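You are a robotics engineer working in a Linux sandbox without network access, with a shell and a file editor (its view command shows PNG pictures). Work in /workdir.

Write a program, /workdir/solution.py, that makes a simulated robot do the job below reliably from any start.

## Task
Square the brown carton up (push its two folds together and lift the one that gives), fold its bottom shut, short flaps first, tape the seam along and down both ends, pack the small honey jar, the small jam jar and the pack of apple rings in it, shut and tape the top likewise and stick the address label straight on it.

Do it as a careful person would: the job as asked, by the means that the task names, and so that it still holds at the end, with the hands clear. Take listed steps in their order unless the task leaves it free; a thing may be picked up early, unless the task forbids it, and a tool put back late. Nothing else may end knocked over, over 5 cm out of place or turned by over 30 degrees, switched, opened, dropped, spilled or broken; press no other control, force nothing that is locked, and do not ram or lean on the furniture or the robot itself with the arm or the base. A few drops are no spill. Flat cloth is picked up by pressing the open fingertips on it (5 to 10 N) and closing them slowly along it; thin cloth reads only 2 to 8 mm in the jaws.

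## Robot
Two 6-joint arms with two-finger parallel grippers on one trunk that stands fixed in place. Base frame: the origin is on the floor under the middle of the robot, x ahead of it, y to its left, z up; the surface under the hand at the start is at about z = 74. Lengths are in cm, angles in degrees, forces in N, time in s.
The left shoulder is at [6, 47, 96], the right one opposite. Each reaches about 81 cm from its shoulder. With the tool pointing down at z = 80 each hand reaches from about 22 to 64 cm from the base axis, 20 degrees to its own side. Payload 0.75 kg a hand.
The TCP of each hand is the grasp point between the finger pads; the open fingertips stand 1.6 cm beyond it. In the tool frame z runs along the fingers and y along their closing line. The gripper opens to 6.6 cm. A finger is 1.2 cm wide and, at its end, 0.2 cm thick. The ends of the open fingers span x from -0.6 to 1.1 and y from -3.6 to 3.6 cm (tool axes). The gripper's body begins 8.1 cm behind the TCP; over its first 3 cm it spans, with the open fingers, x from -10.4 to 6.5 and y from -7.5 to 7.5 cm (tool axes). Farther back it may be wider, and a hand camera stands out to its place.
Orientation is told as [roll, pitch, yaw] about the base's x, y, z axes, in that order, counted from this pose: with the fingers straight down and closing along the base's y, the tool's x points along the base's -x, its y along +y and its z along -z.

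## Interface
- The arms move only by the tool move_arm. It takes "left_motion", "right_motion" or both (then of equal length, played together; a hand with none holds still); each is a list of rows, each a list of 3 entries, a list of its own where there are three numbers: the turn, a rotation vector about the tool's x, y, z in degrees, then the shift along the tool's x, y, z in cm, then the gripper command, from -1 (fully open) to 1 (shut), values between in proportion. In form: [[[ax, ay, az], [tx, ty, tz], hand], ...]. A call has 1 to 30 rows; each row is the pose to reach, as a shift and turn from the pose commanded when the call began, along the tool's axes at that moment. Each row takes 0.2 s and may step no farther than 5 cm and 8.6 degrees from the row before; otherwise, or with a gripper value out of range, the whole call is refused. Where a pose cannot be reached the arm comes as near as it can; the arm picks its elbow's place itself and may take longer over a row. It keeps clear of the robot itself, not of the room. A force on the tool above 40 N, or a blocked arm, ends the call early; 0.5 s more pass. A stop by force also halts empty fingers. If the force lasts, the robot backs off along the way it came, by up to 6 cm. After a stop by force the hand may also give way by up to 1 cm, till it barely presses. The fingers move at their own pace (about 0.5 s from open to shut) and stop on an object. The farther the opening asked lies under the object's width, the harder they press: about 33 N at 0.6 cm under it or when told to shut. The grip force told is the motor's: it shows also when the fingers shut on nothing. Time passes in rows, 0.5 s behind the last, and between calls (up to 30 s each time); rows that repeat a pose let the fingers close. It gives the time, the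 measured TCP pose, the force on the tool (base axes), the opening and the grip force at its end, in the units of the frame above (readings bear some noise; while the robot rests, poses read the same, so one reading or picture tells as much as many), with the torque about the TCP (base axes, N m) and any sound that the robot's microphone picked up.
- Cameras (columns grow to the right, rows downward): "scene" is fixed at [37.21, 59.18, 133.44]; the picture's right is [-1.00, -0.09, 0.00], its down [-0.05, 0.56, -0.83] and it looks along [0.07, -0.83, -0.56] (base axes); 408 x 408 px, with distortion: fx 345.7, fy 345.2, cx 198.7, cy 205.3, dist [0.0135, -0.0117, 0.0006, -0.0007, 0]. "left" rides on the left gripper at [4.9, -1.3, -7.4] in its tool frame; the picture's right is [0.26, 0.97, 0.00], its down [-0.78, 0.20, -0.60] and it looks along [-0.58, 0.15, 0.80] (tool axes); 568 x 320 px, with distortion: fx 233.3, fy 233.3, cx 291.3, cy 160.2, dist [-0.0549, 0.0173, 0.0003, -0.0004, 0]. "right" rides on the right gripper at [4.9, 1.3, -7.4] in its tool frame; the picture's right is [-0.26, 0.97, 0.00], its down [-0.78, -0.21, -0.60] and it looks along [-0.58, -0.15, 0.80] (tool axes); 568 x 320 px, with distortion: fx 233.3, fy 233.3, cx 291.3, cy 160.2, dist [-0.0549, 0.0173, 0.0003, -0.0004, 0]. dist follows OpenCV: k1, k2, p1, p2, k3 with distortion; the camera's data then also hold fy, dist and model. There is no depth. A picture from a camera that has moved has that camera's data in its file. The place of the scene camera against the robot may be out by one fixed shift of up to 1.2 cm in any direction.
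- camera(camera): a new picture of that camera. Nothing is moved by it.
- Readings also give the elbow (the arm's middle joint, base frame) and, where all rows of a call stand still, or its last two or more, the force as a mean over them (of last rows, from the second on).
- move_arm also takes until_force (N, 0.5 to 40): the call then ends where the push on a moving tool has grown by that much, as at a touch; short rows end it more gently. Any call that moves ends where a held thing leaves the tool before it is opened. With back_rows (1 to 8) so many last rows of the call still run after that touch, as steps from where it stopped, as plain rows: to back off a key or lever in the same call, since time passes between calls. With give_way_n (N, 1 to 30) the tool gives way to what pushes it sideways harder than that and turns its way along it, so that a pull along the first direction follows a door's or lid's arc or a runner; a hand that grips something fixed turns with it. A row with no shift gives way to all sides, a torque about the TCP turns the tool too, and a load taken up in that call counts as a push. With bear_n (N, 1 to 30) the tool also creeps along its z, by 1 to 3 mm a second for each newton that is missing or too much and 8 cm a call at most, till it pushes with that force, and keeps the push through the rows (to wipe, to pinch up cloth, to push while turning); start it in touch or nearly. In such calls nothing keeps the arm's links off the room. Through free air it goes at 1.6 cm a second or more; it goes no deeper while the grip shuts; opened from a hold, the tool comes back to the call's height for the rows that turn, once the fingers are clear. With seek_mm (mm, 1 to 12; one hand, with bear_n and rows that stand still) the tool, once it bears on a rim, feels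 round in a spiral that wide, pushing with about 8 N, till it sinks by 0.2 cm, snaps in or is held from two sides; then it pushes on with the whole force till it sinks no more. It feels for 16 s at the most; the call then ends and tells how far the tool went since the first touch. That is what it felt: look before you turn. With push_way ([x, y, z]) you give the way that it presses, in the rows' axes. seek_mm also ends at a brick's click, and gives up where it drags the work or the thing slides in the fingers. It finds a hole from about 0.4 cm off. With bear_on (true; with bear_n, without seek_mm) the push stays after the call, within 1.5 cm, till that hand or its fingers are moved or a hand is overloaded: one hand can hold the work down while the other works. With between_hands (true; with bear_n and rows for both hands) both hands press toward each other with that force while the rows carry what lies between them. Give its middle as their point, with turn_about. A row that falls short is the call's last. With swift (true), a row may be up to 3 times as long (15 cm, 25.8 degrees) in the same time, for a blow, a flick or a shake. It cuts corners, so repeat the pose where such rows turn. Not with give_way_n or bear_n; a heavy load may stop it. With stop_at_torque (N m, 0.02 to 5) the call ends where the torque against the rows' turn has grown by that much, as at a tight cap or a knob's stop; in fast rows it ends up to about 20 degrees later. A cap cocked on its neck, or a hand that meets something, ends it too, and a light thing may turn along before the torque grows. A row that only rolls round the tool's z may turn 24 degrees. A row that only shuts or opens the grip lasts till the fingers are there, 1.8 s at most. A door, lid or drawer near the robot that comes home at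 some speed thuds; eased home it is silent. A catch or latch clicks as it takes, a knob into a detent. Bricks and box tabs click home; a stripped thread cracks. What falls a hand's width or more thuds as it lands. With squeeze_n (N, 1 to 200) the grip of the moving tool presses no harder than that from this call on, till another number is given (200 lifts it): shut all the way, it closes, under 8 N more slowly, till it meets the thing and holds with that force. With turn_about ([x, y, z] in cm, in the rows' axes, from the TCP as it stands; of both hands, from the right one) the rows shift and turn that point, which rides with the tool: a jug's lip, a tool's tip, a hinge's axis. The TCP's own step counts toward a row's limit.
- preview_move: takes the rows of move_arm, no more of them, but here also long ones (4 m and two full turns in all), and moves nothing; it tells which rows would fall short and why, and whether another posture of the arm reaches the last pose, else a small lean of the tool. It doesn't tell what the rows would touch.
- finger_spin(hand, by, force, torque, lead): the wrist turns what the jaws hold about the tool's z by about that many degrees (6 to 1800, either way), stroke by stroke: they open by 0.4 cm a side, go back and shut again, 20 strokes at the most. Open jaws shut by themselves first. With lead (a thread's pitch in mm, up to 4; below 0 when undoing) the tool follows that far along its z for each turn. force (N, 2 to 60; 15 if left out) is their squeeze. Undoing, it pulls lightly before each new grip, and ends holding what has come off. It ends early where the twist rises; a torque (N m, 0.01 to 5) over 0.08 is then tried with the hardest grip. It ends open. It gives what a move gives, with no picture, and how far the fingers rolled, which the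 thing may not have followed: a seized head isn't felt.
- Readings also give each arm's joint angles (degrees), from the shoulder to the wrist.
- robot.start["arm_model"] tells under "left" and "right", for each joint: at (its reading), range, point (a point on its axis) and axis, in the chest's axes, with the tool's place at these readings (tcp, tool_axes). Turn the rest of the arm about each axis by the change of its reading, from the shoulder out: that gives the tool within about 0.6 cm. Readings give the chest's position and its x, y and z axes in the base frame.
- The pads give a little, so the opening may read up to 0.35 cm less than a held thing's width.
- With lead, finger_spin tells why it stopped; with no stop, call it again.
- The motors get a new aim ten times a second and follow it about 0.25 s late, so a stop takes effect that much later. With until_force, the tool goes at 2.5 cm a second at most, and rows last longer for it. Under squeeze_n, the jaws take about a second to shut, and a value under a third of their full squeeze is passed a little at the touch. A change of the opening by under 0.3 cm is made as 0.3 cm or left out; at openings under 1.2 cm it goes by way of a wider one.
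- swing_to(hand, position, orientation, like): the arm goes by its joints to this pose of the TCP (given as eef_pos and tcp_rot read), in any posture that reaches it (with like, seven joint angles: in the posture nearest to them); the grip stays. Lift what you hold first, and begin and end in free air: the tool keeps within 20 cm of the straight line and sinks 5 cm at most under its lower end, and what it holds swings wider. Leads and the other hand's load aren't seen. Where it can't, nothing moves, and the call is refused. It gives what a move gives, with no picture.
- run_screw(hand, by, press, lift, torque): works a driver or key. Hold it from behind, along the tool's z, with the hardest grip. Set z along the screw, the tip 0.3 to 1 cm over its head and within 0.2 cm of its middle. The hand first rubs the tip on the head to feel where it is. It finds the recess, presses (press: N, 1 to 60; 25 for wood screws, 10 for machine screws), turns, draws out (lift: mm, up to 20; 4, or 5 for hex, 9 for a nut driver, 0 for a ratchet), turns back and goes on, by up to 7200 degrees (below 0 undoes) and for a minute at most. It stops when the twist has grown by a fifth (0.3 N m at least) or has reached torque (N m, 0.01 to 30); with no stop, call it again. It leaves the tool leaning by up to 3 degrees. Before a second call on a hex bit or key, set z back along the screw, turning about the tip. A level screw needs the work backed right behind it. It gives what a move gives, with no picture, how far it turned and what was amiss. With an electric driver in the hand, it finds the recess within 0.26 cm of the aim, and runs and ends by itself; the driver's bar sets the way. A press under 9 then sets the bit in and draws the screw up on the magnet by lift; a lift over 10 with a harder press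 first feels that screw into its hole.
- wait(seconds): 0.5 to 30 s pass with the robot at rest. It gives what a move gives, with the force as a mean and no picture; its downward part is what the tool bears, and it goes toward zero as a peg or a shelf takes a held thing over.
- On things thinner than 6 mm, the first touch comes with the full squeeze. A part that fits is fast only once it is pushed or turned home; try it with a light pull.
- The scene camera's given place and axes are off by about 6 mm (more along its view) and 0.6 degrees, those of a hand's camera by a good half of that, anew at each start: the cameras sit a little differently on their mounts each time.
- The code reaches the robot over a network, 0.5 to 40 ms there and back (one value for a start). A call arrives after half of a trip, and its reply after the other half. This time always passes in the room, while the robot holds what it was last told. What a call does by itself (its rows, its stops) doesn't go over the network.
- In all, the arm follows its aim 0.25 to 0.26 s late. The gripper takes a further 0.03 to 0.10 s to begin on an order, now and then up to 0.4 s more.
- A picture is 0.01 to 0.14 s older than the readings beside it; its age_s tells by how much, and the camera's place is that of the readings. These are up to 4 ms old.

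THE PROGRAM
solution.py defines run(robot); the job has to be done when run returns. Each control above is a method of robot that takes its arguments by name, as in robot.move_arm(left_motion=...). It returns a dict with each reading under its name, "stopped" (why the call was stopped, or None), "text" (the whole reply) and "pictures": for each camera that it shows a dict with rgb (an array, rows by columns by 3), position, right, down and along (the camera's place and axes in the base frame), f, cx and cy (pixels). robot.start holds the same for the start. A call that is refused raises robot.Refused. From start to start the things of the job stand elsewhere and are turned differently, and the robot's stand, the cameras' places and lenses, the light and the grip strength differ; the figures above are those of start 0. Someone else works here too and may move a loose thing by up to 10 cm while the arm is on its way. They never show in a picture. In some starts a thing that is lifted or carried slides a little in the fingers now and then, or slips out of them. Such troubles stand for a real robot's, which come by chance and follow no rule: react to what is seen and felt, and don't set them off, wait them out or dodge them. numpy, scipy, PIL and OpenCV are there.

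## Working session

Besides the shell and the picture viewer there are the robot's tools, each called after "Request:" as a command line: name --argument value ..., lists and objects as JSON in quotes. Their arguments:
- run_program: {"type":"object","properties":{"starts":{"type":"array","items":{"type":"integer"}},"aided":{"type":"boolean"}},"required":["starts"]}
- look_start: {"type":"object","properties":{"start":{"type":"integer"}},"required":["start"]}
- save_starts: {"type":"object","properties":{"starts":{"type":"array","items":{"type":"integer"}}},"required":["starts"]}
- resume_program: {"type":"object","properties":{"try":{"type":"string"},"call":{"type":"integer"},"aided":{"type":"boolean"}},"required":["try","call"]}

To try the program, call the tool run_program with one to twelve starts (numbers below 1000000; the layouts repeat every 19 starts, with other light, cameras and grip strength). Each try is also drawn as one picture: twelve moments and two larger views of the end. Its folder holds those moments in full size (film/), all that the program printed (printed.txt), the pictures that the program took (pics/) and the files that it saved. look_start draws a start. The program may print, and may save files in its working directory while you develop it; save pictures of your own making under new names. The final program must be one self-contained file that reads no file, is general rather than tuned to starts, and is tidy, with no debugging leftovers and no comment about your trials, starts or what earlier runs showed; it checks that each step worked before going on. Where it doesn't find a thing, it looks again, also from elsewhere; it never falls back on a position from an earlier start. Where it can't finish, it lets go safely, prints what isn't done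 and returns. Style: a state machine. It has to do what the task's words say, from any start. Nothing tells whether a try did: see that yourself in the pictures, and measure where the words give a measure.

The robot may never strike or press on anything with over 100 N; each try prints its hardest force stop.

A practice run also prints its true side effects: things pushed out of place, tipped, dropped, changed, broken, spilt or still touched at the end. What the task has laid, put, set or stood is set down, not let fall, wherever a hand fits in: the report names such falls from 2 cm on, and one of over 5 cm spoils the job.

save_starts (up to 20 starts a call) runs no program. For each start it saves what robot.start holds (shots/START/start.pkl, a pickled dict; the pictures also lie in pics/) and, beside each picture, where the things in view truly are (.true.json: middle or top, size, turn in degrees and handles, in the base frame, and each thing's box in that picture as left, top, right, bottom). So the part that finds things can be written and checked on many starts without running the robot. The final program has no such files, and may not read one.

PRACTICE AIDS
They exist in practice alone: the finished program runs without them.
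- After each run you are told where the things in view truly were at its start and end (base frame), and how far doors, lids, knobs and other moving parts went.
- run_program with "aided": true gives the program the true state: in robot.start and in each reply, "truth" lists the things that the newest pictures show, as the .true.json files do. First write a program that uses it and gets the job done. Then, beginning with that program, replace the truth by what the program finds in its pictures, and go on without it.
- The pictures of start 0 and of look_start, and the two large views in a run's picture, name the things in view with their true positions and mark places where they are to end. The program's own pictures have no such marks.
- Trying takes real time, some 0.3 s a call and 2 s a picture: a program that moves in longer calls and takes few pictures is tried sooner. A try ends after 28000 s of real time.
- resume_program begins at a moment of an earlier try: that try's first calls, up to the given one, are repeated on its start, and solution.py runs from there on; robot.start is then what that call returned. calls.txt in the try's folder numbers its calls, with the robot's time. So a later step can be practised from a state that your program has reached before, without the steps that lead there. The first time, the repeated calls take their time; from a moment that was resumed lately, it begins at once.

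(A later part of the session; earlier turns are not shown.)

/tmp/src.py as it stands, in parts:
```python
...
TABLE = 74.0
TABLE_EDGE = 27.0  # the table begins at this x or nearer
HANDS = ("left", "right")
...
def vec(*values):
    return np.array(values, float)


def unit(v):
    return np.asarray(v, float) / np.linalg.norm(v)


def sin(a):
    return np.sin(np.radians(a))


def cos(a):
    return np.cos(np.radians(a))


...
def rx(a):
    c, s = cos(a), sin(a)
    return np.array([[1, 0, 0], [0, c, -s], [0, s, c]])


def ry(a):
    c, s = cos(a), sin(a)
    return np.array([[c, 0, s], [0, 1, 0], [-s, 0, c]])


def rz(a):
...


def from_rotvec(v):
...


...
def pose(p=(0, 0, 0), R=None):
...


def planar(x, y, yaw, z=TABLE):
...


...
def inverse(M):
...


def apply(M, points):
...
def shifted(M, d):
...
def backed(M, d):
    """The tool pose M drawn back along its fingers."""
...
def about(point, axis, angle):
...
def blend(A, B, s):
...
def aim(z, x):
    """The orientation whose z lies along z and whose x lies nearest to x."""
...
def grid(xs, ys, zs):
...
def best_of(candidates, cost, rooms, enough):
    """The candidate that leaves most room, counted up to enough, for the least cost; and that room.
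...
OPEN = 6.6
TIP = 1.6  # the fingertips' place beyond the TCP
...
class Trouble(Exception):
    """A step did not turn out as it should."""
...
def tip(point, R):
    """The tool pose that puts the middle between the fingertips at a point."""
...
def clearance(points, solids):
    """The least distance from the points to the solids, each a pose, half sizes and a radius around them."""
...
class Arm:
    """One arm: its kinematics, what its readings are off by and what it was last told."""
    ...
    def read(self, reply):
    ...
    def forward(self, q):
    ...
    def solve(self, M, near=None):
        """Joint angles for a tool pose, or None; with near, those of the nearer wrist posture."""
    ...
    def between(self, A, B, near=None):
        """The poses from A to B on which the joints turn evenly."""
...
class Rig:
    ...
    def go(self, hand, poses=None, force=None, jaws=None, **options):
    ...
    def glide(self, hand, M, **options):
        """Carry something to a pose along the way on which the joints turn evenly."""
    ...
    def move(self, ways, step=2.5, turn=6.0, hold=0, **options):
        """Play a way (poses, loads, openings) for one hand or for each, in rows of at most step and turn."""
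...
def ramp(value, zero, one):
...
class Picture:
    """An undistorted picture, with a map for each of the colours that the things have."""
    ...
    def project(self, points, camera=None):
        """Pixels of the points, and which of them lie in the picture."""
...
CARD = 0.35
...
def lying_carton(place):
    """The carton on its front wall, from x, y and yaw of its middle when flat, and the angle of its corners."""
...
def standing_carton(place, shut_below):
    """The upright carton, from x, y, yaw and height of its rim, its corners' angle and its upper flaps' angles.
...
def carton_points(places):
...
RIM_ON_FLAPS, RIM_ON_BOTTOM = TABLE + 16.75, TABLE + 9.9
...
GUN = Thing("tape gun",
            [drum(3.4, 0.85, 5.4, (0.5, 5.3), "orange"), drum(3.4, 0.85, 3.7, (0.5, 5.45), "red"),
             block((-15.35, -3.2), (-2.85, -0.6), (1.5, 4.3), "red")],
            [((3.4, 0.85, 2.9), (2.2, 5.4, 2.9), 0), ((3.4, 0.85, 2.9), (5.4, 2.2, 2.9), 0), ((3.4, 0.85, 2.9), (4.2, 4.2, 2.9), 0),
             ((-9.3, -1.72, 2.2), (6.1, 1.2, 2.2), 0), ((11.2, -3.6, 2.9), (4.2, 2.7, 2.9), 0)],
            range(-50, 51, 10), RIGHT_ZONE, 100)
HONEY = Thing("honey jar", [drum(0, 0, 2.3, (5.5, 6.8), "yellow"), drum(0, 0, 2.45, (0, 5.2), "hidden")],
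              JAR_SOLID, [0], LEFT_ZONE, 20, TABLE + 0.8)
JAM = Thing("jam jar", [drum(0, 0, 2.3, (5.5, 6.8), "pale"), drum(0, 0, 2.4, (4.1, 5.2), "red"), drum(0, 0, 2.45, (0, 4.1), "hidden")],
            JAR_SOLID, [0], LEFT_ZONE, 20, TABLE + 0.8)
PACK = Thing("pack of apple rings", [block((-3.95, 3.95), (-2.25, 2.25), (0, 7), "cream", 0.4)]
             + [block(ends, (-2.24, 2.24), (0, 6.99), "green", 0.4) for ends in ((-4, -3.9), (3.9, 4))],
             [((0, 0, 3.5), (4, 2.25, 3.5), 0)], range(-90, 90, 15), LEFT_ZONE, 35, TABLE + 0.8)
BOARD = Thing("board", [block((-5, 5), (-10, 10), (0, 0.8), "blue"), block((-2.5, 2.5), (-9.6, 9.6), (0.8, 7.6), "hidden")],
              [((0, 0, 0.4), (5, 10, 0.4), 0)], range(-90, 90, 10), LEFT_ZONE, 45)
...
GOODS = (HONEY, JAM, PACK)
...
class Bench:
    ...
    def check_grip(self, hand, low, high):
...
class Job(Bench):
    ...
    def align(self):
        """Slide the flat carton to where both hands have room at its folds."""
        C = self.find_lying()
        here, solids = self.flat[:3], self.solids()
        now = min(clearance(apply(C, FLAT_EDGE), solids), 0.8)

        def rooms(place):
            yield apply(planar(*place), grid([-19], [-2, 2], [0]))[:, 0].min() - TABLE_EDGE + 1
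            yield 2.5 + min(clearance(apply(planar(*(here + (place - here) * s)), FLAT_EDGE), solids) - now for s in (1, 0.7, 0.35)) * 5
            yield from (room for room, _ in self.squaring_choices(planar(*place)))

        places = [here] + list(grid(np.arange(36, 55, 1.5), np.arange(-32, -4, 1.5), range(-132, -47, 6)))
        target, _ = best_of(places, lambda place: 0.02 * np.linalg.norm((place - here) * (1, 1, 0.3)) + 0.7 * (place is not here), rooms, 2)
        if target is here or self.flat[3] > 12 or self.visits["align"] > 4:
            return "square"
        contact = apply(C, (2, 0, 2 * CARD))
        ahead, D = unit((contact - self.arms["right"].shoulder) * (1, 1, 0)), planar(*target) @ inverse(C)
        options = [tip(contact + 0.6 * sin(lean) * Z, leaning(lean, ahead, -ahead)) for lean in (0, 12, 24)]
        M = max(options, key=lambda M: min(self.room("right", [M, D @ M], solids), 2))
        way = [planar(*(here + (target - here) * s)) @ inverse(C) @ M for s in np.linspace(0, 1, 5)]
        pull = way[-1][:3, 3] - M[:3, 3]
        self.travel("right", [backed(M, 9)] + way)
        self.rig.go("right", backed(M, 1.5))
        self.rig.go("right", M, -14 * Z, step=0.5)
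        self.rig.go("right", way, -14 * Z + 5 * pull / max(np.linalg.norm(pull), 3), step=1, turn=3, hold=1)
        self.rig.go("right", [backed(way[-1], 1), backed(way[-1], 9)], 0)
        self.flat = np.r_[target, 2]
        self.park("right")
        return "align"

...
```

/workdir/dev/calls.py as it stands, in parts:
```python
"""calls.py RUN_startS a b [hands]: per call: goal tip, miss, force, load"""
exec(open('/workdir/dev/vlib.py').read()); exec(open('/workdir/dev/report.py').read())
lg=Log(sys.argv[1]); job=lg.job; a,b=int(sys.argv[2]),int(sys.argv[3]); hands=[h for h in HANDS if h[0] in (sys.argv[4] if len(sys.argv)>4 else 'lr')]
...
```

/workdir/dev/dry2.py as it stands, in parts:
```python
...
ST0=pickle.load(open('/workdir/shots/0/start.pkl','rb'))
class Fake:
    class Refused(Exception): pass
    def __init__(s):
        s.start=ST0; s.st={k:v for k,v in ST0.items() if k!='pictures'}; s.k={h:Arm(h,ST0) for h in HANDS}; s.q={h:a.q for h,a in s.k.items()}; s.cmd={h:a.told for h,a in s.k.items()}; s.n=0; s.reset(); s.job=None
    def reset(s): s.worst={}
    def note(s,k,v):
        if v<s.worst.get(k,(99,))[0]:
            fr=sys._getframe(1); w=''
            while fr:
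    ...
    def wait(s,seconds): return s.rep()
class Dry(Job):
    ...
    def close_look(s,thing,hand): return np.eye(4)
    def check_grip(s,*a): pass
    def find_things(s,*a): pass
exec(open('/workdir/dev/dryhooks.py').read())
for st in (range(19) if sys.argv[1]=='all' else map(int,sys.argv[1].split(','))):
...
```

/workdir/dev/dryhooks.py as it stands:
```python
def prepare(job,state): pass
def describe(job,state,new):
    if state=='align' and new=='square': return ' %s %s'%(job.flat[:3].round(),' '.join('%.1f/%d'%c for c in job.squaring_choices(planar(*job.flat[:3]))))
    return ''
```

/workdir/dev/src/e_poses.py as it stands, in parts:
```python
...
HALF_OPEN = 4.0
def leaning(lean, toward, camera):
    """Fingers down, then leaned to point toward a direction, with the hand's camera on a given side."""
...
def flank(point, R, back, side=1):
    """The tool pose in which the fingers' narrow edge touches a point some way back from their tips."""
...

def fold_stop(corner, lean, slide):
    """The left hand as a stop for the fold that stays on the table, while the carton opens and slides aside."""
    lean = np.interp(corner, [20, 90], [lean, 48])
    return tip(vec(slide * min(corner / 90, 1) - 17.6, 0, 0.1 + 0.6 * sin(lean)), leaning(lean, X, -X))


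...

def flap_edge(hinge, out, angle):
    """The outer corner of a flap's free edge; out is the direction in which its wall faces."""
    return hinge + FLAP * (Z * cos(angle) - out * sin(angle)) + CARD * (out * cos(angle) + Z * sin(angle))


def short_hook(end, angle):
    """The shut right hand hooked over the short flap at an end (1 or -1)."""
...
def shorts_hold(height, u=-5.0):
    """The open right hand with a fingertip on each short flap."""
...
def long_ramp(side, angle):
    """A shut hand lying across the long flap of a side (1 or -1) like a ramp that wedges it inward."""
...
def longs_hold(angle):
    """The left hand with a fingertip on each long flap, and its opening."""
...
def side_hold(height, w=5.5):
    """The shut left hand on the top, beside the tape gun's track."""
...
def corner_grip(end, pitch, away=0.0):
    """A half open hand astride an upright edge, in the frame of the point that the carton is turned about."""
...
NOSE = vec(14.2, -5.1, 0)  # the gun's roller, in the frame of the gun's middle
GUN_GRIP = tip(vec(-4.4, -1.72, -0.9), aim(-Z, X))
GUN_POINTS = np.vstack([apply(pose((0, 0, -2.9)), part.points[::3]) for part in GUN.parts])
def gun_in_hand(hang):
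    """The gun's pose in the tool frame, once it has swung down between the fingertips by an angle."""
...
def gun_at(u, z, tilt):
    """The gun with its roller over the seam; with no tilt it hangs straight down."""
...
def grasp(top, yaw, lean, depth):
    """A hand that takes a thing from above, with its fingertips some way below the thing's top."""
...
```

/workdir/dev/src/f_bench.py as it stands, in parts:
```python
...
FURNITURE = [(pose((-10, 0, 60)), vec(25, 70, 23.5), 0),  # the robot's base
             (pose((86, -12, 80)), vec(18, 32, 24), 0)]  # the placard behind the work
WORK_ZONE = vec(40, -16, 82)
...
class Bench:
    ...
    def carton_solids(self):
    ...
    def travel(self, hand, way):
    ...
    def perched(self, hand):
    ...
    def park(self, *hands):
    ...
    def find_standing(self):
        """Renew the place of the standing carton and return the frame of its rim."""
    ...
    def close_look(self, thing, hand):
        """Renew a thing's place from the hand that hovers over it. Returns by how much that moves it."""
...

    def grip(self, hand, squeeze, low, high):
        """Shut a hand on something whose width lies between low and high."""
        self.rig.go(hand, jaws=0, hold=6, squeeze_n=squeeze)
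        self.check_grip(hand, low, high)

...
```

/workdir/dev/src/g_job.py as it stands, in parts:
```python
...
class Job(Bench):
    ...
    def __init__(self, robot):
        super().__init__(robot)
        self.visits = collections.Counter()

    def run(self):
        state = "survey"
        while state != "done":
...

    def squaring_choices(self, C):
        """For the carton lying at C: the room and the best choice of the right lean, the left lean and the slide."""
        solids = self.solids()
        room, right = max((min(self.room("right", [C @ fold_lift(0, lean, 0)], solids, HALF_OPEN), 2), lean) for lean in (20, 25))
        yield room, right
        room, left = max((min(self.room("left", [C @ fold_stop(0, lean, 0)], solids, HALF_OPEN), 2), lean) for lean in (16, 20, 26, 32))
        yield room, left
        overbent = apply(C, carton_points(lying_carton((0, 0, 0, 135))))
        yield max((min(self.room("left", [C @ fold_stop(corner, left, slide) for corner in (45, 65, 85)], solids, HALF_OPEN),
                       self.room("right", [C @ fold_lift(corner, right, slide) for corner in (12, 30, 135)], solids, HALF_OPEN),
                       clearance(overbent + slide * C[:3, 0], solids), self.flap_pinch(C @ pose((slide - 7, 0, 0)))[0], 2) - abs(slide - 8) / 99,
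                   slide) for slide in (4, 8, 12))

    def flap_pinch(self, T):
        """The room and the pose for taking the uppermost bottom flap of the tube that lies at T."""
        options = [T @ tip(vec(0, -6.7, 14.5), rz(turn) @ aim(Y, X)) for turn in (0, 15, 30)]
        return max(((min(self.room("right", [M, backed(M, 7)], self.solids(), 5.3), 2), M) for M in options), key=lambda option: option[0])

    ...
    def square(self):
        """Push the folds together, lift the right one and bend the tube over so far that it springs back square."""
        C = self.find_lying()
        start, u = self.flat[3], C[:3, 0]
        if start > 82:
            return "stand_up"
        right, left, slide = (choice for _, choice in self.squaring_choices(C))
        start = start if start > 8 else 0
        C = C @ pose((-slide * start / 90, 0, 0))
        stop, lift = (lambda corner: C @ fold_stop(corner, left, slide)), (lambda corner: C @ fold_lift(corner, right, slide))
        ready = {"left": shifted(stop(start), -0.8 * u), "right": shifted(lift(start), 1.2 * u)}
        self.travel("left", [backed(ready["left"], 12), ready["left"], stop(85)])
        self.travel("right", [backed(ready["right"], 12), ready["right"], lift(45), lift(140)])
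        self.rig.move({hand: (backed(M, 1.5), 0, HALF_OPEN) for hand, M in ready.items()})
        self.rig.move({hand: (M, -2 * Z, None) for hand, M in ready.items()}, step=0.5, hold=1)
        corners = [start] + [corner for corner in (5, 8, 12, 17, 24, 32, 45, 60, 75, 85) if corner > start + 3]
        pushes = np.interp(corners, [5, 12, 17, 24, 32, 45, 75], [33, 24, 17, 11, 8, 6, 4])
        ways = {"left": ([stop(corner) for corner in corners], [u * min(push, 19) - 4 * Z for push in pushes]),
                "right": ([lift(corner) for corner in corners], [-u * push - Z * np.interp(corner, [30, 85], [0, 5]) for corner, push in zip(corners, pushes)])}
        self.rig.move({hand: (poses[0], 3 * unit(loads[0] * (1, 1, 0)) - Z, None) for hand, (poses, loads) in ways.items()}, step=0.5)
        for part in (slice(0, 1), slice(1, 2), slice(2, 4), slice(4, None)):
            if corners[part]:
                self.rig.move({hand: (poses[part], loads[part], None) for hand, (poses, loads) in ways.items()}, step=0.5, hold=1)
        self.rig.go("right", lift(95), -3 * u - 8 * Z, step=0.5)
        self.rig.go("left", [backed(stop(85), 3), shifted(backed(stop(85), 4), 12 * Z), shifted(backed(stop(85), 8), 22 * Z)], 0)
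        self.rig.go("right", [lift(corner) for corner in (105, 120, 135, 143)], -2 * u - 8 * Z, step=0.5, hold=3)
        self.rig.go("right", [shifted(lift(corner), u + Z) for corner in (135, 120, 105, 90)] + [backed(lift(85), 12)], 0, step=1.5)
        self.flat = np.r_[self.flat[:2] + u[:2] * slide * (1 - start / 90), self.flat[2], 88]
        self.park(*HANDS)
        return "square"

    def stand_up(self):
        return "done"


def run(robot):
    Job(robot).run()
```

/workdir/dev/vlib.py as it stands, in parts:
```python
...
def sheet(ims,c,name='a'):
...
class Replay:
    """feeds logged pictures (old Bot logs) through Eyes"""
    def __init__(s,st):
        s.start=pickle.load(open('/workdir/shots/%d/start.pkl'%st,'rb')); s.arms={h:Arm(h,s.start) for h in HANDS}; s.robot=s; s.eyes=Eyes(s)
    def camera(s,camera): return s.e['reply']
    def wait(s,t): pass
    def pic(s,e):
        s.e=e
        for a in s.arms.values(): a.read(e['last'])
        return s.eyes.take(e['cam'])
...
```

```bash
cd /workdir
python3 - <<'E'
p='/workdir/dev/src/e_poses.py'; s=open(p).read()
a=s.index('def fold_stop'); b=s.index('def flap_edge')
s=s[:a]+'''def slid(corner, slide):
    """How far the carton has been let slide to the right by the time that it is open by an angle."""
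    return slide * ramp(corner, 15, 90)


def fold_stop(corner, lean, slide):
    """The left hand as a stop for the fold that stays on the table."""
    lean = np.interp(corner, [15, 90], [lean, 48])
    R = leaning(lean, X, -X)
    return flank(vec(slid(corner, slide) - 16.8, 0, 0.15 + 1.2 * sin(lean)), R, 0, -1)


def fold_lift(corner, slide):
    """The right hand on the fold that rises."""
    fold = vec(slid(corner, slide) + 2.8 + 14 * cos(corner) + CARD * sin(corner), 0, 0.2 + 14.45 * sin(corner))
    R = leaning(np.interp(corner, [8, 30, 85], [26, 20, -25]), -X, X)
    return flank(fold, R, np.interp(corner, [5, 30], [0, 1.6]), -1)


'''+s[b:]
open(p,'w').write(s)
p='/workdir/dev/src/g_job.py'; s=open(p).read()
a=s.index('    def squaring_choices'); b=s.index('    def flap_pinch')
s=s[:a]+'''    def squaring_choices(self, C):
        """For the carton lying at C: the room for the right hand, then the best lean of the left one and the best slide."""
        solids = self.solids()
        yield self.room("right", [C @ fold_lift(2, 0), backed(shifted(C @ fold_lift(2, 0), C[:3, 0]), 4)], solids, HALF_OPEN), 0
        room, lean = max((min(self.room("left", [C @ fold_stop(2, lean, 0), shifted(C @ fold_stop(2, lean, 0), -0.7 * C[:3, 0])], solids, HALF_OPEN), 2)
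                          - abs(lean - 20) / 40, lean) for lean in (15, 20, 25))
        yield room, lean
        overbent = apply(C, carton_points(lying_carton((0, 0, 0, 135))))
        yield max((min(self.room("left", [C @ fold_stop(corner, lean, slide) for corner in (30, 45, 65, 85)], solids, HALF_OPEN),
                       self.room("right", [C @ fold_lift(corner, slide) for corner in (15, 30, 135)], solids, HALF_OPEN),
                       clearance(overbent + slide * C[:3, 0], solids), self.flap_pinch(C @ pose((slide - 7, 0, 0)))[0], 2) - abs(slide - 8) / 99,
                   slide) for slide in (4, 8, 12))

'''+s[b:]
a=s.index('        right, left, slide = (choice'); b=s.index('        self.rig.go("right", lift(95)')
s=s[:a]+'''        _, lean, slide = (choice for _, choice in self.squaring_choices(C))
        start = start if start > 8 else 2
        C = C @ pose((-slid(start, slide), 0, 0))
        stop, lift = (lambda corner: C @ fold_stop(corner, lean, slide)), (lambda corner: C @ fold_lift(corner, slide))
        ready = {"left": shifted(stop(start), -0.9 * u), "right": shifted(lift(start), 1.2 * u)}
        self.travel("left", [backed(ready["left"], 12), ready["left"], stop(85)])
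        self.travel("right", [backed(ready["right"], 12), ready["right"], lift(45), lift(140)])
        self.rig.move({hand: (shifted(backed(M, 0.5), Z), 0, HALF_OPEN) for hand, M in ready.items()})
        self.rig.move({hand: (M, -2 * Z, None) for hand, M in ready.items()}, step=0.5, hold=1)
        self.rig.move({"left": (shifted(stop(start), 0.3 * u), 4 * u - 2 * Z, None), "right": (lift(start), -5 * u - Z, None)}, step=0.4, hold=1)
        corners = [start] + [corner for corner in (5, 8, 12, 17, 24, 32, 45, 60, 75, 85) if corner > start + 2]
        pushes = np.interp(corners, [8, 17, 24, 32, 45, 75], [19 + 2 * self.visits["square"], 15, 11, 8, 6, 4])
        self.rig.move({"left": (None, pushes[0] * u / 2 - 2 * Z, None), "right": (None, -pushes[0] * u, None)}, hold=1)
        C = shifted(C, u * np.clip(self.miss("right") @ u, -2, 1))
        for part in (slice(0, 4), slice(4, -3), slice(-3, None)):
            stages = list(zip(corners, pushes))[part]
            if stages:
                self.rig.move({"left": ([shifted(stop(corner), 0.3 * u) for corner, _ in stages], [push * u / 2 - 3 * Z for _, push in stages], None),
                               "right": ([lift(corner) for corner, _ in stages], [-push * u - 5 * Z * ramp(corner, 30, 85) for corner, push in stages], None)},
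                              step=0.4, hold=1)
                if abs(self.miss("right") @ u) > 2.5:
                    raise Trouble("the carton does not open")
'''+s[b:]
s=s.replace('''u[:2] * slide * (1 - start / 90)''','''u[:2] * (slide - slid(start, slide))''')
open(p,'w').write(s)
p='/workdir/dev/src/f_bench.py'; s=open(p).read()
s=s.replace('''    def grip(self, hand''','''    def miss(self, hand):
        """Where a hand's fingertips are, from where they were sent."""
        arm = self.arms[hand]
        return apply(arm.tool, Z * TIP) - apply(arm.goal, Z * TIP)

    def grip(self, hand''')
open(p,'w').write(s)
E
python3 dev/dry2.py all
```

```text
0 align [ 42. -20. -48.] 1.9/0 2.0/20 1.8/8 | FAIL square Trouble('the carton does not open') [1286] n=18
1 align [ 42. -20. -48.] 1.9/0 1.6/15 1.6/8 | FAIL square Trouble('the carton does not open') [1286] n=18
2 align [ 42. -24. -48.] 1.9/0 1.9/25 2.0/4 | FAIL square Trouble('the carton does not open') [1286] n=18
3 align [ 48. -14. -66.] 1.2/0 1.9/15 1.4/12 | FAIL square Trouble('the carton does not open') [1286] n=17
4 align [ 42. -10. -48.] 1.5/0 2.0/20 0.7/4 | FAIL square Trouble('the carton does not open') [1286] n=19
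5 align [ 42. -22. -84.] 2.2/0 2.0/20 2.0/4 | square [rooml -0.4@1288] n=28
6 align [ 50. -14. -72.] 1.9/0 1.9/15 2.0/8 | FAIL square Trouble('the carton does not open') [1286] n=17
7 align [ 42. -22. -48.] 1.9/0 2.0/20 2.0/8 | FAIL square Trouble('the carton does not open') [1286] n=18
8 align [ 44. -22. -90.] 1.6/0 1.5/25 1.5/4 | square [rooml -0.5@1288] n=28
9 align [ 42. -26. -48.] 1.9/0 1.6/25 1.7/4 | FAIL square Trouble('the carton does not open') [1286] n=18
10 align [ 51. -10. -78.] 0.1/0 0.4/15 0.4/12 | FAIL square Trouble('the carton does not open') [1286] n=17
11 align [  44.   -8. -102.] 2.4/0 0.9/15 1.5/12 | square [liml 0.1@1292] n=32
12 align [ 42. -22. -48.] 1.9/0 2.0/20 2.0/8 | FAIL square Trouble('the carton does not open') [1286] n=18
13 align [  43.  -15. -107.] 2.1/0 1.1/25 0.7/4 | FAIL square Trouble('the right hand does not reach [ 44. -10.  84.]') [1289, 376, 397, 405, 322] n=15
14 align [ 42. -18. -48.] 1.9/0 2.0/20 1.7/12 | FAIL square Trouble('the carton does not open') [1286] n=17
15 align [ 40. -16. -54.] 0.6/0 2.0/20 0.4/8 | FAIL square Trouble('the carton does not open') [1286] n=18
16 align [ 40. -26. -48.] 0.6/0 1.0/20 0.6/8 | FAIL square Trouble('the carton does not open') [1286] n=17
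17 align [ 42. -23. -48.] 1.9/0 2.0/20 1.9/4 | FAIL square Trouble('the carton does not open') [1286] n=18
18 align [ 44. -11. -96.] 1.6/0 1.7/15 2.0/8 n=31
```

```bash
cd /workdir; python3 - <<'E'
p='/workdir/dev/dry2.py'; s=open(p).read()
s=s.replace("    def check_grip(s,*a): pass\n","    def check_grip(s,*a): pass\n    def miss(s,hand): return np.zeros(3)\n")
s=s.replace("class Fake:","Arm.STIFFNESS=Arm.STIFFNESS*1e6\nclass Fake:")
open(p,'w').write(s)
p='/workdir/dev/src/g_job.py'; s=open(p).read()
s=s.replace("range(-132, -47, 6)","range(-120, -29, 6)")
open(p,'w').write(s)
E
(python3 dev/dry2.py 0,1,2,3,4,5,6,7,8,9 > /tmp/o1 & python3 dev/dry2.py 10,11,12,13,14,15,16,17,18 > /tmp/o2; wait; cat /tmp/o1 /tmp/o2); sed -n 1284,1293p /tmp/src.py | cut -c1-120
```

```text
0 align [ 42. -20. -48.] 1.9/0 2.0/20 1.8/8 | square [roomr -0.6@1271] n=29
1 align [ 42. -20. -48.] 1.9/0 1.6/15 1.6/8 | square [roomr -0.6@1271] n=29
2 align [ 42. -24. -48.] 1.9/0 1.9/25 2.0/4 | square [roomr -0.6@1271] n=29
3 align [ 48. -14. -66.] 1.2/0 1.9/15 1.4/12 | square [roomr 0.1@1273] n=28
4 align [ 42. -10. -48.] 1.5/0 2.0/20 0.7/4 | square [limr 1.1@1271, roomr -0.6@1271, q5l 9.0@1282] n=31
5 align [ 42. -22. -84.] 2.2/0 2.0/20 2.0/4 n=28
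6 align [ 50. -14. -72.] 1.9/0 1.9/15 2.0/8 n=28
7 align [ 42. -22. -48.] 1.9/0 2.0/20 2.0/8 | square [roomr -0.6@1271] n=29
8 align [ 44. -22. -90.] 1.6/0 1.5/25 1.5/4 n=28
9 align [ 42. -26. -48.] 1.9/0 1.6/25 1.7/4 | square [roomr 0.1@1272] n=29
10 align [ 51. -10. -78.] 0.1/0 0.4/15 0.4/12 | FAIL square Trouble('the right hand does not reach [ 52. -14.  83.]') [1289, 376, 397, 405, 322] n=21
11 align [  44.   -8. -102.] 2.4/0 0.9/15 1.5/12 n=32
12 align [ 42. -22. -48.] 1.9/0 2.0/20 2.0/8 | square [roomr -0.6@1271] n=29
13 align [  43.  -15. -107.] 2.1/0 1.1/25 0.7/4 n=24
14 align [ 42. -18. -48.] 1.9/0 2.0/20 1.7/12 | square [roomr -0.6@1271] n=28
15 align [ 40. -16. -54.] 0.6/0 2.0/20 0.4/8 | square [roomr -0.4@1272, q5l 7.2@1282] n=29
16 align [ 40. -26. -48.] 0.6/0 1.0/20 0.6/8 | square [liml 1.6@1282, roomr -0.2@1272] n=29
17 align [ 42. -23. -48.] 1.9/0 2.0/20 1.9/4 | square [roomr -0.6@1271] n=29
18 align [ 44. -11. -96.] 1.6/0 1.7/15 2.0/8 n=31
                              step=0.4, hold=1)
                if abs(self.miss("right") @ u) > 2.5:
                    raise Trouble("the carton does not open")
        self.rig.go("right", lift(95), -3 * u - 8 * Z, step=0.5)
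        self.rig.go("left", [backed(stop(85), 3), shifted(backed(stop(85), 4), 12 * Z), shifted(backed(stop(85), 8), 22 
        self.rig.go("right", [lift(corner) for corner in (105, 120, 135, 143)], -2 * u - 8 * Z, step=0.5, hold=3)
        self.rig.go("right", [shifted(lift(corner), u + Z) for corner in (135, 120, 105, 90)] + [backed(lift(85), 12)], 
        self.flat = np.r_[self.flat[:2] + u[:2] * (slide - slid(start, slide)), self.flat[2], 88]
        self.park(*HANDS)
        return "square"
```

```bash
cd /workdir; cat > /tmp/t1.py <<'E'
exec(open('/workdir/dev/vlib.py').read())
ims=[]
for st in range(19):
    s=pickle.load(open('/workdir/shots/%d/start.pkl'%st,'rb')); p=Picture('scene',s['pictures']['scene']); im=np.clip(p.rgb[...,::-1],0,255).astype('uint8').copy()
    for x,c in((65,(0,0,255)),(70,(0,200,0)),(27,(255,0,0))):
        px=p.project(vec([x,-60,74],[x,30,74]))[0]; cv2.polylines(im,[np.int32(px)],0,c)
    px=p.project(vec([68,-30,74],[68,-30,104],[85,-30,104]))[0]; cv2.polylines(im,[np.int32(px)],0,(255,0,255))
    cv2.putText(im,str(st),(4,100),0,.5,(0,255,255)); ims.append(im[85:330,:310])
sheet([ims[i] for i in(0,1,2,4,5,9,10,12,13,15,16,18)],4)
E
python3 /tmp/t1.py
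```

```text
(no output)
```

View /workdir/view/a.png

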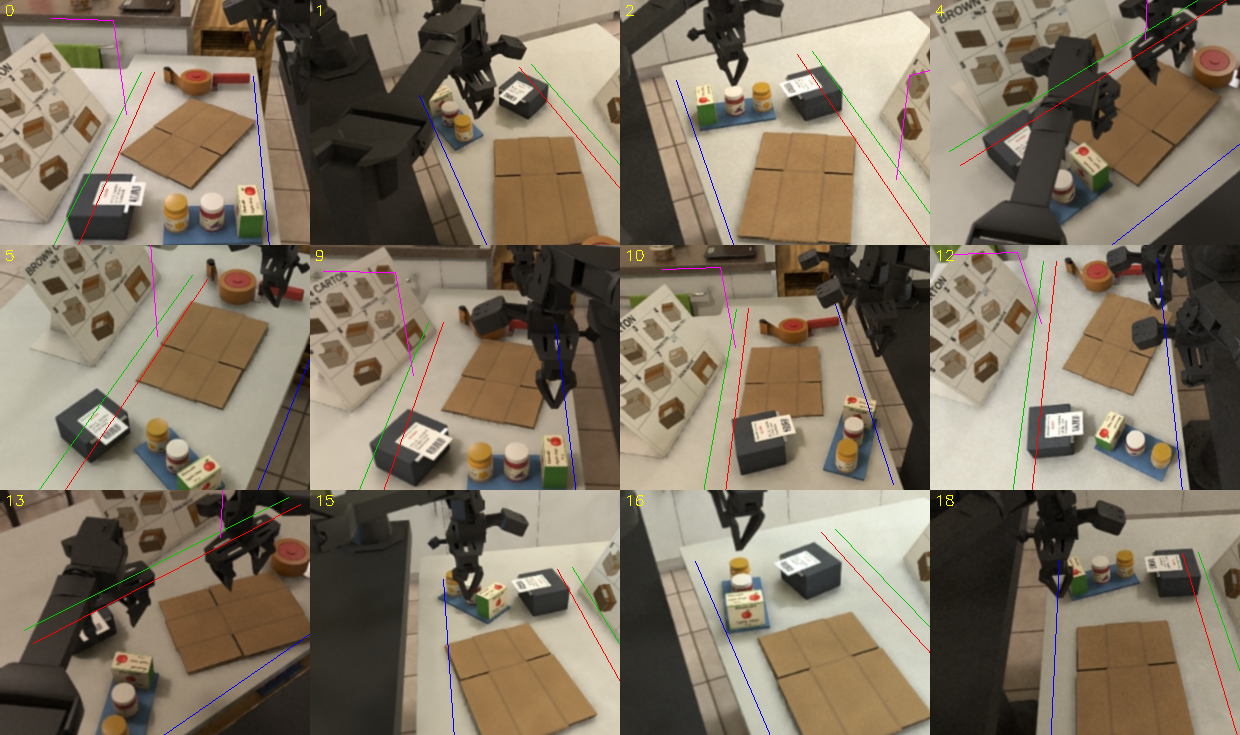

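```bash
cd /workdir
python3 - <<'E'
p='/workdir/dev/src/f_bench.py'; s=open(p).read()
s=s.replace("(pose((86, -12, 80)), vec(18, 32, 24), 0)]","(pose((70, -12, TABLE), ry(22)) @ pose((10, 0, 15)), vec(10, 36, 20), 0)]")
open(p,'w').write(s)
p='/workdir/dev/src/e_poses.py'; s=open(p).read()
s=s.rstrip('\n')+'''


# For each of the goods: its height, its width in the jaws, the squeeze that it takes, and where it goes in the
# carton: u, w and yaw, the lean of the hand that holds it, and the tilt that keeps that hand off the flaps.
Good = collections.namedtuple("Good", "height width squeeze u w yaw lean tilt")
PACKING = {HONEY.name: Good(6.8, 4.7, 15, -4.6, 3.8, 0, -4, 11),
           JAM.name: Good(6.8, 4.7, 15, -3.7, -1.9, 8, 12, 10.5),
           PACK.name: Good(7.0, 4.5, 8, 3.9, 1.1, -7, 0, -8)}


def packed_grasp(good):
    """The right hand as it stands a thing on the carton's floor."""
    foot = pose((good.u, good.w, 2.4 * abs(sin(good.tilt)) - 9.05), rz(good.yaw + 90) @ rx(good.tilt))
    return foot @ grasp(good.height * Z, 0, good.lean, 2.2)


# The stages of a stroke with the tape gun: the roller's u and z, the gun's tilt, and the push along u and z.
TO_WALL = [(15, 3, -40, 0, 0), (13, -3.5, -62, 0, 0)]
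ON_WALL = [(11.5, -3.5, -62, 0, 0), (11.5, -3.5, -62, -6, 0)]
UP_WALL = [(11.5, -2, -68, -5, 4), (11.5, 0.5, -68, -5, 4)]
ONTO_TOP = [(10.3, 2.2, -45, -5, 1), (9.3, 1.7, -25, -4, -4), (7, 1.5, -10, -3, -7), (2, 1.5, -10, -3, -9)]
ALONG_TOP = [(-4, 1.5, 0, -2, -8), (-9.5, 1.5, 25, -1, -5), (-11, 1.2, 45, -1, -4), (-11.5, 0.3, 60, 2, -3)]
DOWN_WALL = [(-11.5, -2, 66, 4, -2), (-11.5, -4.5, 66, 4, -2)]
CUT = [(-10.35 - max(1.15, 2.3 * cos(tilt) - 1.3 * sin(tilt)), -5, tilt, 3, -2) for tilt in (55, 45, 35, 25)]
AWAY = [(-15, -5, 20, 0, 0), (-16, 8, 0, 0, 0)]
'''
open(p,'w').write(s)
p='/workdir/dev/src/g_job.py'; s=open(p).read()
s=s.replace('''        self.visits = collections.Counter()
''','''        self.visits = collections.Counter()
        self.gun_held = gun_in_hand(55)
        self.packed = []
''')
a=s.index('    def stand_up(self):'); b=s.index('def run(robot)')
s=s[:a]+'''    def work_spot(self, rim):
        """Where the carton, with its rim at this height, is best folded and taped: x, y and yaw."""
        emptied = GOODS if rim == RIM_ON_BOTTOM else ()
        solids, beside_gun = self.solids(emptied), self.solids((GUN, *emptied))
        guns = [gun_at(*stage[:3]) for stage in TO_WALL[1:] + UP_WALL[1:] + DOWN_WALL[1:] + CUT[-1:] + AWAY]
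        outline = carton_points(standing_carton((0, 0, 0, 0, 90, 0, 0, 0, 0), rim == RIM_ON_BOTTOM))

        def rooms(place):
            F = planar(*place, rim)
            yield clearance(apply(F, outline), self.solids()) - 1
            yield self.room("right", [F @ G @ inverse(self.gun_held) for G in guns], beside_gun, 2.3)
            yield clearance(np.vstack([apply(F @ G, GUN_POINTS) for G in guns]), beside_gun)
            yield self.room("left", [F @ M for M in (long_ramp(1, 0), long_ramp(1, 82), longs_hold(45)[0], longs_hold(90)[0], side_hold(0.6))], solids)
            yield self.room("right", [F @ M for M in (short_hook(1, 0), short_hook(-1, 0), short_hook(-1, 104), long_ramp(-1, 0), long_ramp(-1, 82))], solids)
            if rim == RIM_ON_FLAPS:
                yield min(self.room(hand, [F @ pose((0, 0, -6)) @ corner_grip(end, 47, away) for away in (0, 4)], solids, 5)
                          for hand, end in zip(HANDS, (-1, 1)))

        places = grid(np.arange(36, 45), np.arange(-26, -7), range(-66, -33, 4))
        return best_of(places, lambda place: 0.03 * np.linalg.norm((place - (39, -17, -50)) * (1, 1, 0.3)), rooms, 2)

    def stand_up(self):
        """Take the tube by a bottom flap and stand it bottom up."""
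        C, corner = planar(*self.flat[:3]), self.flat[3]
        _, M = self.flap_pinch(C @ pose((14 * cos(corner) - 7, 0, 14 * sin(corner) - 14)))
        middle = C @ pose((7 * cos(corner) - 7, 0, CARD + 7 * sin(corner)))
        spot, _ = self.work_spot(RIM_ON_FLAPS)
        start, held = vec(*middle[:2, 3], self.flat[2]), inverse(middle) @ M
        way = [planar(*(start + (spot - start) * (angle / 90) ** 2), TABLE + 2 + 7.4 * cos(angle) + 12 * sin(angle)) @ pose(R=rx(-angle)) @ held
               for angle in range(0, 91, 15)]
        self.travel("right", [backed(M, 7.5), M] + way)
        self.rig.go("right", M, jaws=5.3, step=1.5)
        self.grip("right", 200, 0.05, 0.8)
        self.rig.go("right", way, step=1.5, turn=4)
        self.rig.go("right", shifted(way[-1], -2.1 * Z), step=0.5)
        self.box = np.r_[spot, RIM_ON_FLAPS, 180 - corner, np.zeros(4)]
        self.rig.go("right", jaws=4.5, hold=2)
        self.rig.go("right", shifted(way[-1], 7 * Z))
        self.park("right")
        return "fold_shorts"

    # ------------------------------------------------------------ shutting one side

    def fold_shorts(self):
        """Hook each short flap and bend it well over."""
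        angles = np.linspace(0, 104, 18)
        for end in (1, -1):
            F = self.find_standing()
            way = [F @ short_hook(end, angle) for angle in angles]
            self.travel("right", [shifted(way[0], 6 * Z)] + way[::6])
            self.rig.go("right", shifted(way[0], Z), jaws=0, hold=1)
            self.rig.go("right", way[0], -7 * Z, step=0.5)
            self.rig.go("right", way, [-Z * np.interp(angle, [10, 40], [7, 3]) - 2 * end * cos(angle) * F[:3, 0] for angle in angles], step=0.5)
            self.rig.wait(3)
            self.rig.go("right", shifted(way[-1], 13 * Z), 0)
            self.box[7 - end] = 55
            self.park("right")
        return "fold_longs"

    def fold_longs(self):
        """Hold both short flaps down and wedge the long ones over them."""
        F = self.find_standing()
        self.travel("right", [F @ shorts_hold(12), F @ shorts_hold(0)])
        self.rig.go("right", F @ shorts_hold(5))
        self.rig.go("right", F @ shorts_hold(-0.1, -4.6), -5 * Z, step=0.5)
        for hand, side in zip(HANDS, (1, -1)):
            angles = np.linspace(0, 82, 21)
            way = [F @ long_ramp(side, angle) for angle in angles]
            back = -way[0][:3, 2]
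            self.travel(hand, [shifted(way[0], 4 * back + 6 * Z)] + way[::5])
            self.rig.go(hand, shifted(way[0], 1.2 * Z), jaws=0, hold=1)
            self.rig.go(hand, way[0], -8 * Z, step=0.5)
            self.rig.go(hand, way, [-Z * np.interp(angle, [30, 70], [11, 6]) - 2 * side * cos(angle) * F[:3, 1] for angle in angles], step=0.5)
            if hand == "left":
                self.rig.go("right", [F @ shorts_hold(10), F @ shorts_hold(15, 6)], 0)
            self.rig.wait(4)
            self.rig.go(hand, [shifted(way[i], 1.5 * Z) for i in (16, 12, 8)] + [shifted(way[8], 7 * back + 7 * Z)], 0, step=1.5)
            self.box[[6, 8, 6 - side]] = 80, 80, 45
            self.park(*HANDS)
            F = self.find_standing()
        return "press_shut"

    def press_shut(self):
        """Press both long flaps flat with the left hand, which stays on them."""
        F = planar(*self.box[:4])
        angles = (45, 55, 65, 75, 90)
        way, openings = zip(*((F @ M, opening) for M, opening in map(longs_hold, angles)))
        self.travel("left", [shifted(way[0], 8 * Z), way[-1], F @ side_hold(0.6)])
        self.rig.go("left", shifted(way[0], 1.5 * Z))
        self.rig.go("left", way[0], -8 * Z, step=0.5)
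        self.rig.go("left", way, [-Z * np.interp(angle, [45, 90], [9, 19]) for angle in angles], openings, step=0.4, hold=1)
        self.box[5:] = 90
        self.find_standing()
        return "take_gun"

    def grip_gun(self):
        """Grip the lying gun by its handle, close to the roll."""
        arm = self.arms["right"]

        def grip_pose():
            q = arm.solve(planar(*self.places[GUN.name]) @ pose(2.9 * Z) @ GUN_GRIP, None if self.perched("right") else arm.q)
            if q is None:
                raise Trouble("the tape gun is out of reach")
            return arm.forward(np.r_[q[:5], np.clip(q[5] - arm.offset[5], -171, 171) + arm.offset[5]])

        self.park("right")
        M = grip_pose()
        self.travel("right", [backed(M, 10), M])
        self.close_look(GUN, "right")
        M = grip_pose()
        self.rig.go("right", [backed(M, 6), M], jaws=4.6, step=1.5)
        self.grip("right", 200, 1.7, 2.9)
        return M

    def take_gun(self):
        """Lift the gun; it swings down between the fingertips until its handle rests against the hand."""
        M = self.gun_grip = self.grip_gun()
        ahead = M[:3, 0]
        top = shifted(M, 25 * Z + 6 * ahead)
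        self.rig.go("right", [shifted(M, 13 * Z + 4 * ahead), top], 3 * Z, step=1)
        self.rig.go("right", about(top[:3, 3], np.cross(Z, ahead), -25) @ top)
        self.rig.glide("right", planar(*self.box[:4]) @ gun_at(17, 8, 0) @ inverse(self.gun_held))
        self.check_grip("right", 1.7, 2.9)
        return "tape"

    def roll(self, stages, step=0.5, **options):
        """Take the gun through some stages of its stroke."""
        F, poses, loads = planar(*self.box[:4]), [], []
        for u, z, tilt, along, up in stages:
            G = F @ gun_at(u, z, tilt)
            M, push = G @ inverse(self.gun_held), F[:3, :3] @ (along, 0, up)
            torque = np.cross(apply(G, NOSE) - M[:3, 3], push) + np.cross(apply(G, 2 * X) - M[:3, 3], 3 * Z)
            poses.append(M)
            loads.append(np.r_[push + 3 * Z, torque / 100])
        self.rig.go("right", poses, loads, step=step, turn=4, **options)

    def tape(self):
        """Run the tape up the far end, along the seam and down the near end, and cut it."""
        F = planar(*self.box[:4])

        def roller():
            return apply(inverse(F) @ self.arms["right"].tool @ self.gun_held, NOSE)

        self.rig.heard.clear()
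        self.roll(TO_WALL, 1.5)
        self.roll(ON_WALL, 0.4, hold=3)
        self.roll(UP_WALL)
        wall = roller()[0]
        for z in (1.3, 2, 2.7, 3.4):
            self.roll([(11.3, z, -65, -5, 4)])
            if roller()[0] < wall - 0.6:
                break
        self.roll(ONTO_TOP)
        self.rig.go("left", shifted(self.arms["left"].goal, 4 * Z), 0, step=1)
        self.rig.go("left", [F @ side_hold(4), F @ side_hold(1.2)], jaws=0)
        self.rig.go("left", F @ side_hold(0.6), -12 * Z, step=0.5)
        self.roll(ALONG_TOP)
        self.roll(DOWN_WALL)
        self.roll(CUT)
        self.roll(AWAY, 1.5)
        self.rig.go("left", [F @ side_hold(5), F @ side_hold(15, 15)], 0)
        self.roll([(-10, 12, 0, 0, 0), (20, 12, 0, 0, 0)], 2.5)
        self.park("left")
        return "return_gun"

    def return_gun(self):
        """Set the gun's nose down and lay the gun back where it lay."""
        M, angles = self.gun_grip, np.arange(56, -1, -8)
        way = [shifted(M, M[:3, 0] * (19.7 - 19.7 * cos(angle) + 2.9 * sin(angle)) + Z * (19.7 * sin(angle) + 2.9 * cos(angle) - 2.9)) for angle in angles]
        self.rig.glide("right", shifted(way[0], 6 * Z), force=3 * Z)
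        self.rig.go("right", way, [Z * angle / 20 for angle in angles], step=1)
        self.rig.go("right", jaws=4.6, hold=2)
        self.rig.go("right", backed(M, 10))
        self.park("right")
        self.find_standing()
        return "label" if self.bottom_shut else "turn_over"

    # ------------------------------------------------------------ turning the carton over

    def turn_over(self):
        """Take the carton by two opposite edges and roll it half a turn about that diagonal."""
        start = planar(*self.box[:4]) @ pose(-6 * Z)
        self.spot, _ = self.work_spot(RIM_ON_BOTTOM)
        solids, ends = self.solids(), dict(zip(HANDS, (-1, 1)))

        def carton(x, y, yaw, z, roll):
            return pose((x, y, z), rz(yaw) @ from_rotvec(unit(X - Y) * roll))

        def rooms(place):
            B = carton(*place, TABLE + 6.1, 180)
            yield clearance(apply(B, grid([-10.4, 0, 10.4], [-7.4, 0, 7.4], [0, 6])), solids) - 1
            yield min(self.room(hand, [B @ corner_grip(end, -47, away) for away in (0, 4)], solids, 5) for hand, end in ends.items())

        landing, _ = best_of(grid(np.arange(36, 45), np.arange(-26, -7), range(-60, -19, 5)),
                             lambda place: 0.03 * np.linalg.norm((place - (*self.spot[:2], -35)) * (1, 1, 0.3)), rooms, 2)

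        def carry(stages, **options):
            self.rig.move({hand: ([B @ corner_grip(end, pitch) for B, pitch in stages], [-12 * end * B[:3, :3] @ unit((10.35, -7.35, 0)) for B, _ in stages], None)
                           for hand, end in ends.items()}, **options)

        aloft = [(carton(39, -15, -45, 98, roll), 0) for roll in range(0, 181, 30)]
        for hand, end in ends.items():
            self.travel(hand, [shifted(start @ corner_grip(end, 47, 4), 10 * Z), start @ corner_grip(end, 47)] + [B @ corner_grip(end, 0) for B, _ in aloft[::3]])
        self.rig.move({hand: (start @ corner_grip(end, 47, 4), 0, 5) for hand, end in ends.items()})
        self.rig.move({hand: (start @ corner_grip(end, 47), 0, 5) for hand, end in ends.items()}, step=1)
        carry([(start, 47)], hold=1)
        carry([(shifted(start, 5 * Z), 40), aloft[0]], step=1.5, turn=5)
        carry(aloft)
        down = carton(*landing, TABLE + 6.1, 180)
        carry([(shifted(down, 7 * Z), -40), (shifted(down, 2 * Z), -47)], step=1.5, turn=5)
        carry([(shifted(down, -0.5 * Z), -47)], step=0.5)
        self.bottom_shut = True
        self.box = np.r_[landing - (0, 0, 90), RIM_ON_BOTTOM, 90, np.zeros(4)]
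        self.rig.move({hand: (None, 0, None) for hand in HANDS})
        self.rig.move({hand: ([down @ corner_grip(end, -47, 4), shifted(down @ corner_grip(end, -47, 5), 14 * Z)], 0, None) for hand, end in ends.items()})
        self.park(*HANDS)
        return "turn_round"

    def turn_round(self):
        """Take the upright carton by a long flap and bring it to the spot where it is packed and shut."""
        self.find_standing()
        here = self.box[:3]
        if np.all(abs(here - self.spot) < (1.5, 1.5, 5)):
            return "choose_good"
        held = tip(vec(0, -7.175 + 4 * sin(self.box[7]), 4), aim(-Z, X))
        way = [planar(*(here + (self.spot - here) * s), self.box[3]) @ held for s in np.linspace(0, 1, 5)]
        self.travel("right", [backed(way[0], 9)] + way)
        self.rig.go("right", way[0], jaws=5.3)
        self.grip("right", 200, 0.05, 0.8)
        self.rig.go("right", [shifted(M, 0.3 * Z) for M in way] + way[-1:], step=1.5, turn=4)
        self.box[:3] = self.spot
        self.rig.go("right", jaws=4.3, hold=2)
        self.rig.go("right", backed(way[-1], 9))
        self.park("right")
        return "turn_round"

    # ------------------------------------------------------------ packing

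    def grasps(self, hand, thing, place, lean, depth):
        """The poses in which a hand may take a thing that stands at a place, each with the room that it leaves."""
        solids, top = self.solids([thing]) + self.carton_solids(), vec(*place[:2], place[3] + PACKING[thing.name].height)
        poses = [grasp(top, yaw, lean, depth) for yaw in (place[2] + vec(0, 180) if thing is PACK else range(-180, 180, 15))]
        return [(self.room(hand, [M, backed(M, 6)], solids), M) for M in poses]

    def best_grasp(self, hand, thing, place, lean, depth):
        shoulder = self.arms[hand].shoulder
        return max(((min(room, 1.5) + 0.05 * unit(shoulder - M[:3, 3]) @ M[:3, 0], M) for room, M in self.grasps(hand, thing, place, lean, depth)),
                   key=lambda option: option[0])

    def next_good(self):
        return next(thing for thing in GOODS if thing.name not in self.packed)

    def choose_good(self):
        if len(self.packed) == len(GOODS):
            return "fold_shorts"
        thing = self.next_good()
        room, _ = self.best_grasp("right", thing, self.places[thing.name], PACKING[thing.name].lean, 2.2)
        return "put_in" if room > 0.6 else "hand_over"

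    def pick(self, hand, thing, M, onward):
        """Grip one of the goods in a pose that is corrected from close by."""
        good = PACKING[thing.name]
        self.travel(hand, [backed(M, 9), M] + onward)
        M = self.close_look(thing, hand) @ M
        self.rig.go(hand, [backed(M, 5), M], step=1.5)
        self.grip(hand, good.squeeze, good.width - 0.8, good.width + 0.6)
        return M

    def hand_over(self):
        """Bring the next of the goods, with the left hand, to where the right hand reaches it."""
        thing = self.next_good()
        good, place, board = PACKING[thing.name], self.places[thing.name], planar(*self.places[BOARD.name])
        picks = {lean: self.best_grasp("left", thing, place, lean, 3) for lean in (0, -12, 12, -24, 24)}
        others = self.solids([thing, BOARD]) + self.carton_solids()
        outline = np.vstack([part.points[::4] for part in thing.parts])

        def footing(x, y, yaw):
            beyond = (abs(apply(inverse(board) @ planar(x, y, yaw), outline)[:, :2]) - (5, 10)).max(1)
            return vec(x, y, yaw, thing.foot if beyond.max() < 0 else TABLE), max(1.5 - 3 * beyond.max(), beyond.min() + 0.5) if beyond.max() < 0 else beyond.min() + 0.5

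        def rooms(option):
            spot, room = footing(*option[:3])
            yield min(picks[option[3]][0], room)
            yield apply(planar(*spot), outline)[:, 0].min() - TABLE_EDGE + 2
            yield clearance(apply(planar(*spot), outline), others)
            yield self.best_grasp("right", thing, spot, good.lean, 2.2)[0]
            yield self.best_grasp("left", thing, spot, option[3], 3)[0]

        options = [np.r_[spot, lean] for spot in grid(np.arange(29, 52, 1.5), np.arange(-12, 10, 1.5), range(-90, 90, 20) if thing is PACK else [0]) for lean in picks]
        option, _ = best_of(options, lambda option: abs(option[3]) / 100, rooms, 1.4)
        spot, _ = footing(*option[:3])
        _, N = self.best_grasp("left", thing, spot, option[3], 3)
        M = picks[option[3]][1]
        M = self.pick("left", thing, M, self.arms["left"].between(shifted(M, 9 * Z), shifted(N, 9 * Z)) + [N])
        self.rig.go("left", shifted(M, 9 * Z), 1.5 * Z)
        self.rig.glide("left", shifted(N, 9 * Z))
        self.rig.go("left", shifted(N, 1.5 * Z))
        self.rig.go("left", shifted(N, -0.3 * Z), 0, step=0.5)
        self.check_grip("left", good.width - 0.8, good.width + 0.6)
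        self.places[thing.name] = spot
        self.rig.go("left", jaws=OPEN, hold=3, squeeze_n=200)
        self.rig.go("left", backed(N, 9))
        self.park("left")
        return "choose_good"

    def put_in(self):
        """Stand the next of the goods in the carton with the right hand."""
        thing = self.next_good()
        good, F, arm = PACKING[thing.name], self.find_standing(), self.arms["right"]
        _, M = self.best_grasp("right", thing, self.places[thing.name], good.lean, 2.2)
        inside = F @ packed_grasp(good)
        above = F @ grasp(vec(good.u / 2, good.w / 2, 9.5 + good.height), good.yaw + 90, good.lean, 2.2)

        def lifted(M):
            return [about(M[:3, 3] + height * Z, np.cross(M[:3, 3] - arm.shoulder, Z), tilt) @ shifted(M, height * Z) for height, tilt in ((6, 0), (19, 18))]

        M = self.pick("right", thing, M, lifted(M) + arm.between(lifted(M)[-1], above) + [inside])
        self.rig.go("right", lifted(M), 1.5 * Z)
        self.rig.glide("right", above)
        self.rig.go("right", [blend(shifted(above, -12 * Z), shifted(inside, 6 * Z), 0.7), shifted(inside, 2 * Z)], step=1.5)
        self.rig.go("right", shifted(inside, -0.3 * Z), 0, step=0.5)
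        self.check_grip("right", good.width - 0.8, good.width + 0.6)
        self.packed.append(thing.name)
        del self.places[thing.name]
        self.rig.go("right", jaws=arm.gap + 1.2, hold=3, squeeze_n=200)
        self.rig.go("right", [backed(inside, 4), backed(inside, 15)], step=1.5)
        self.park("right")
        return "choose_good"

    def label(self):
        return "done"


'''+s[b:]
open(p,'w').write(s)
E
cat > dev/dryhooks.py <<'E'
def prepare(job,state): pass
def describe(job,state,new):
    if state=='align' and new=='square': return ' %s %.1f'%(job.flat[:3].round(),min(c[0] for c in job.squaring_choices(planar(*job.flat[:3]))))
    if state=='stand_up': return ' %s %.1f'%job.work_spot(RIM_ON_FLAPS)
    if state=='turn_over': return ' %s %s %.1f'%(job.box[:3],*job.work_spot(RIM_ON_BOTTOM))
    if state=='hand_over': return ' %s%s'%(job.next_good().name[0],job.places[job.next_good().name][:3].round())
    return ''
E
time python3 dev/dry2.py 0,2
```

```text
0 align [ 51. -18. -72.] 1.9 | stand_up [ 39. -17. -50.] 2.0 | fold_longs [hands 0.1@1394] | FAIL tape Trouble('the left hand does not reach [ 46.  -8. 102.]') [1482, 376, 397, 405, 322] n=118
2 align [ 44. -24. -48.] 1.9 | square [limr -2.2@1298] | stand_up [ 39. -17. -50.] 2.0 | fold_longs [hands 0.1@1394] | FAIL tape Trouble('the left hand does not reach [ 46.  -8. 102.]') [1482, 376, 397, 405, 322] n=119
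real	0m17.355s
user	0m16.084s
sys	0m0.103s
```

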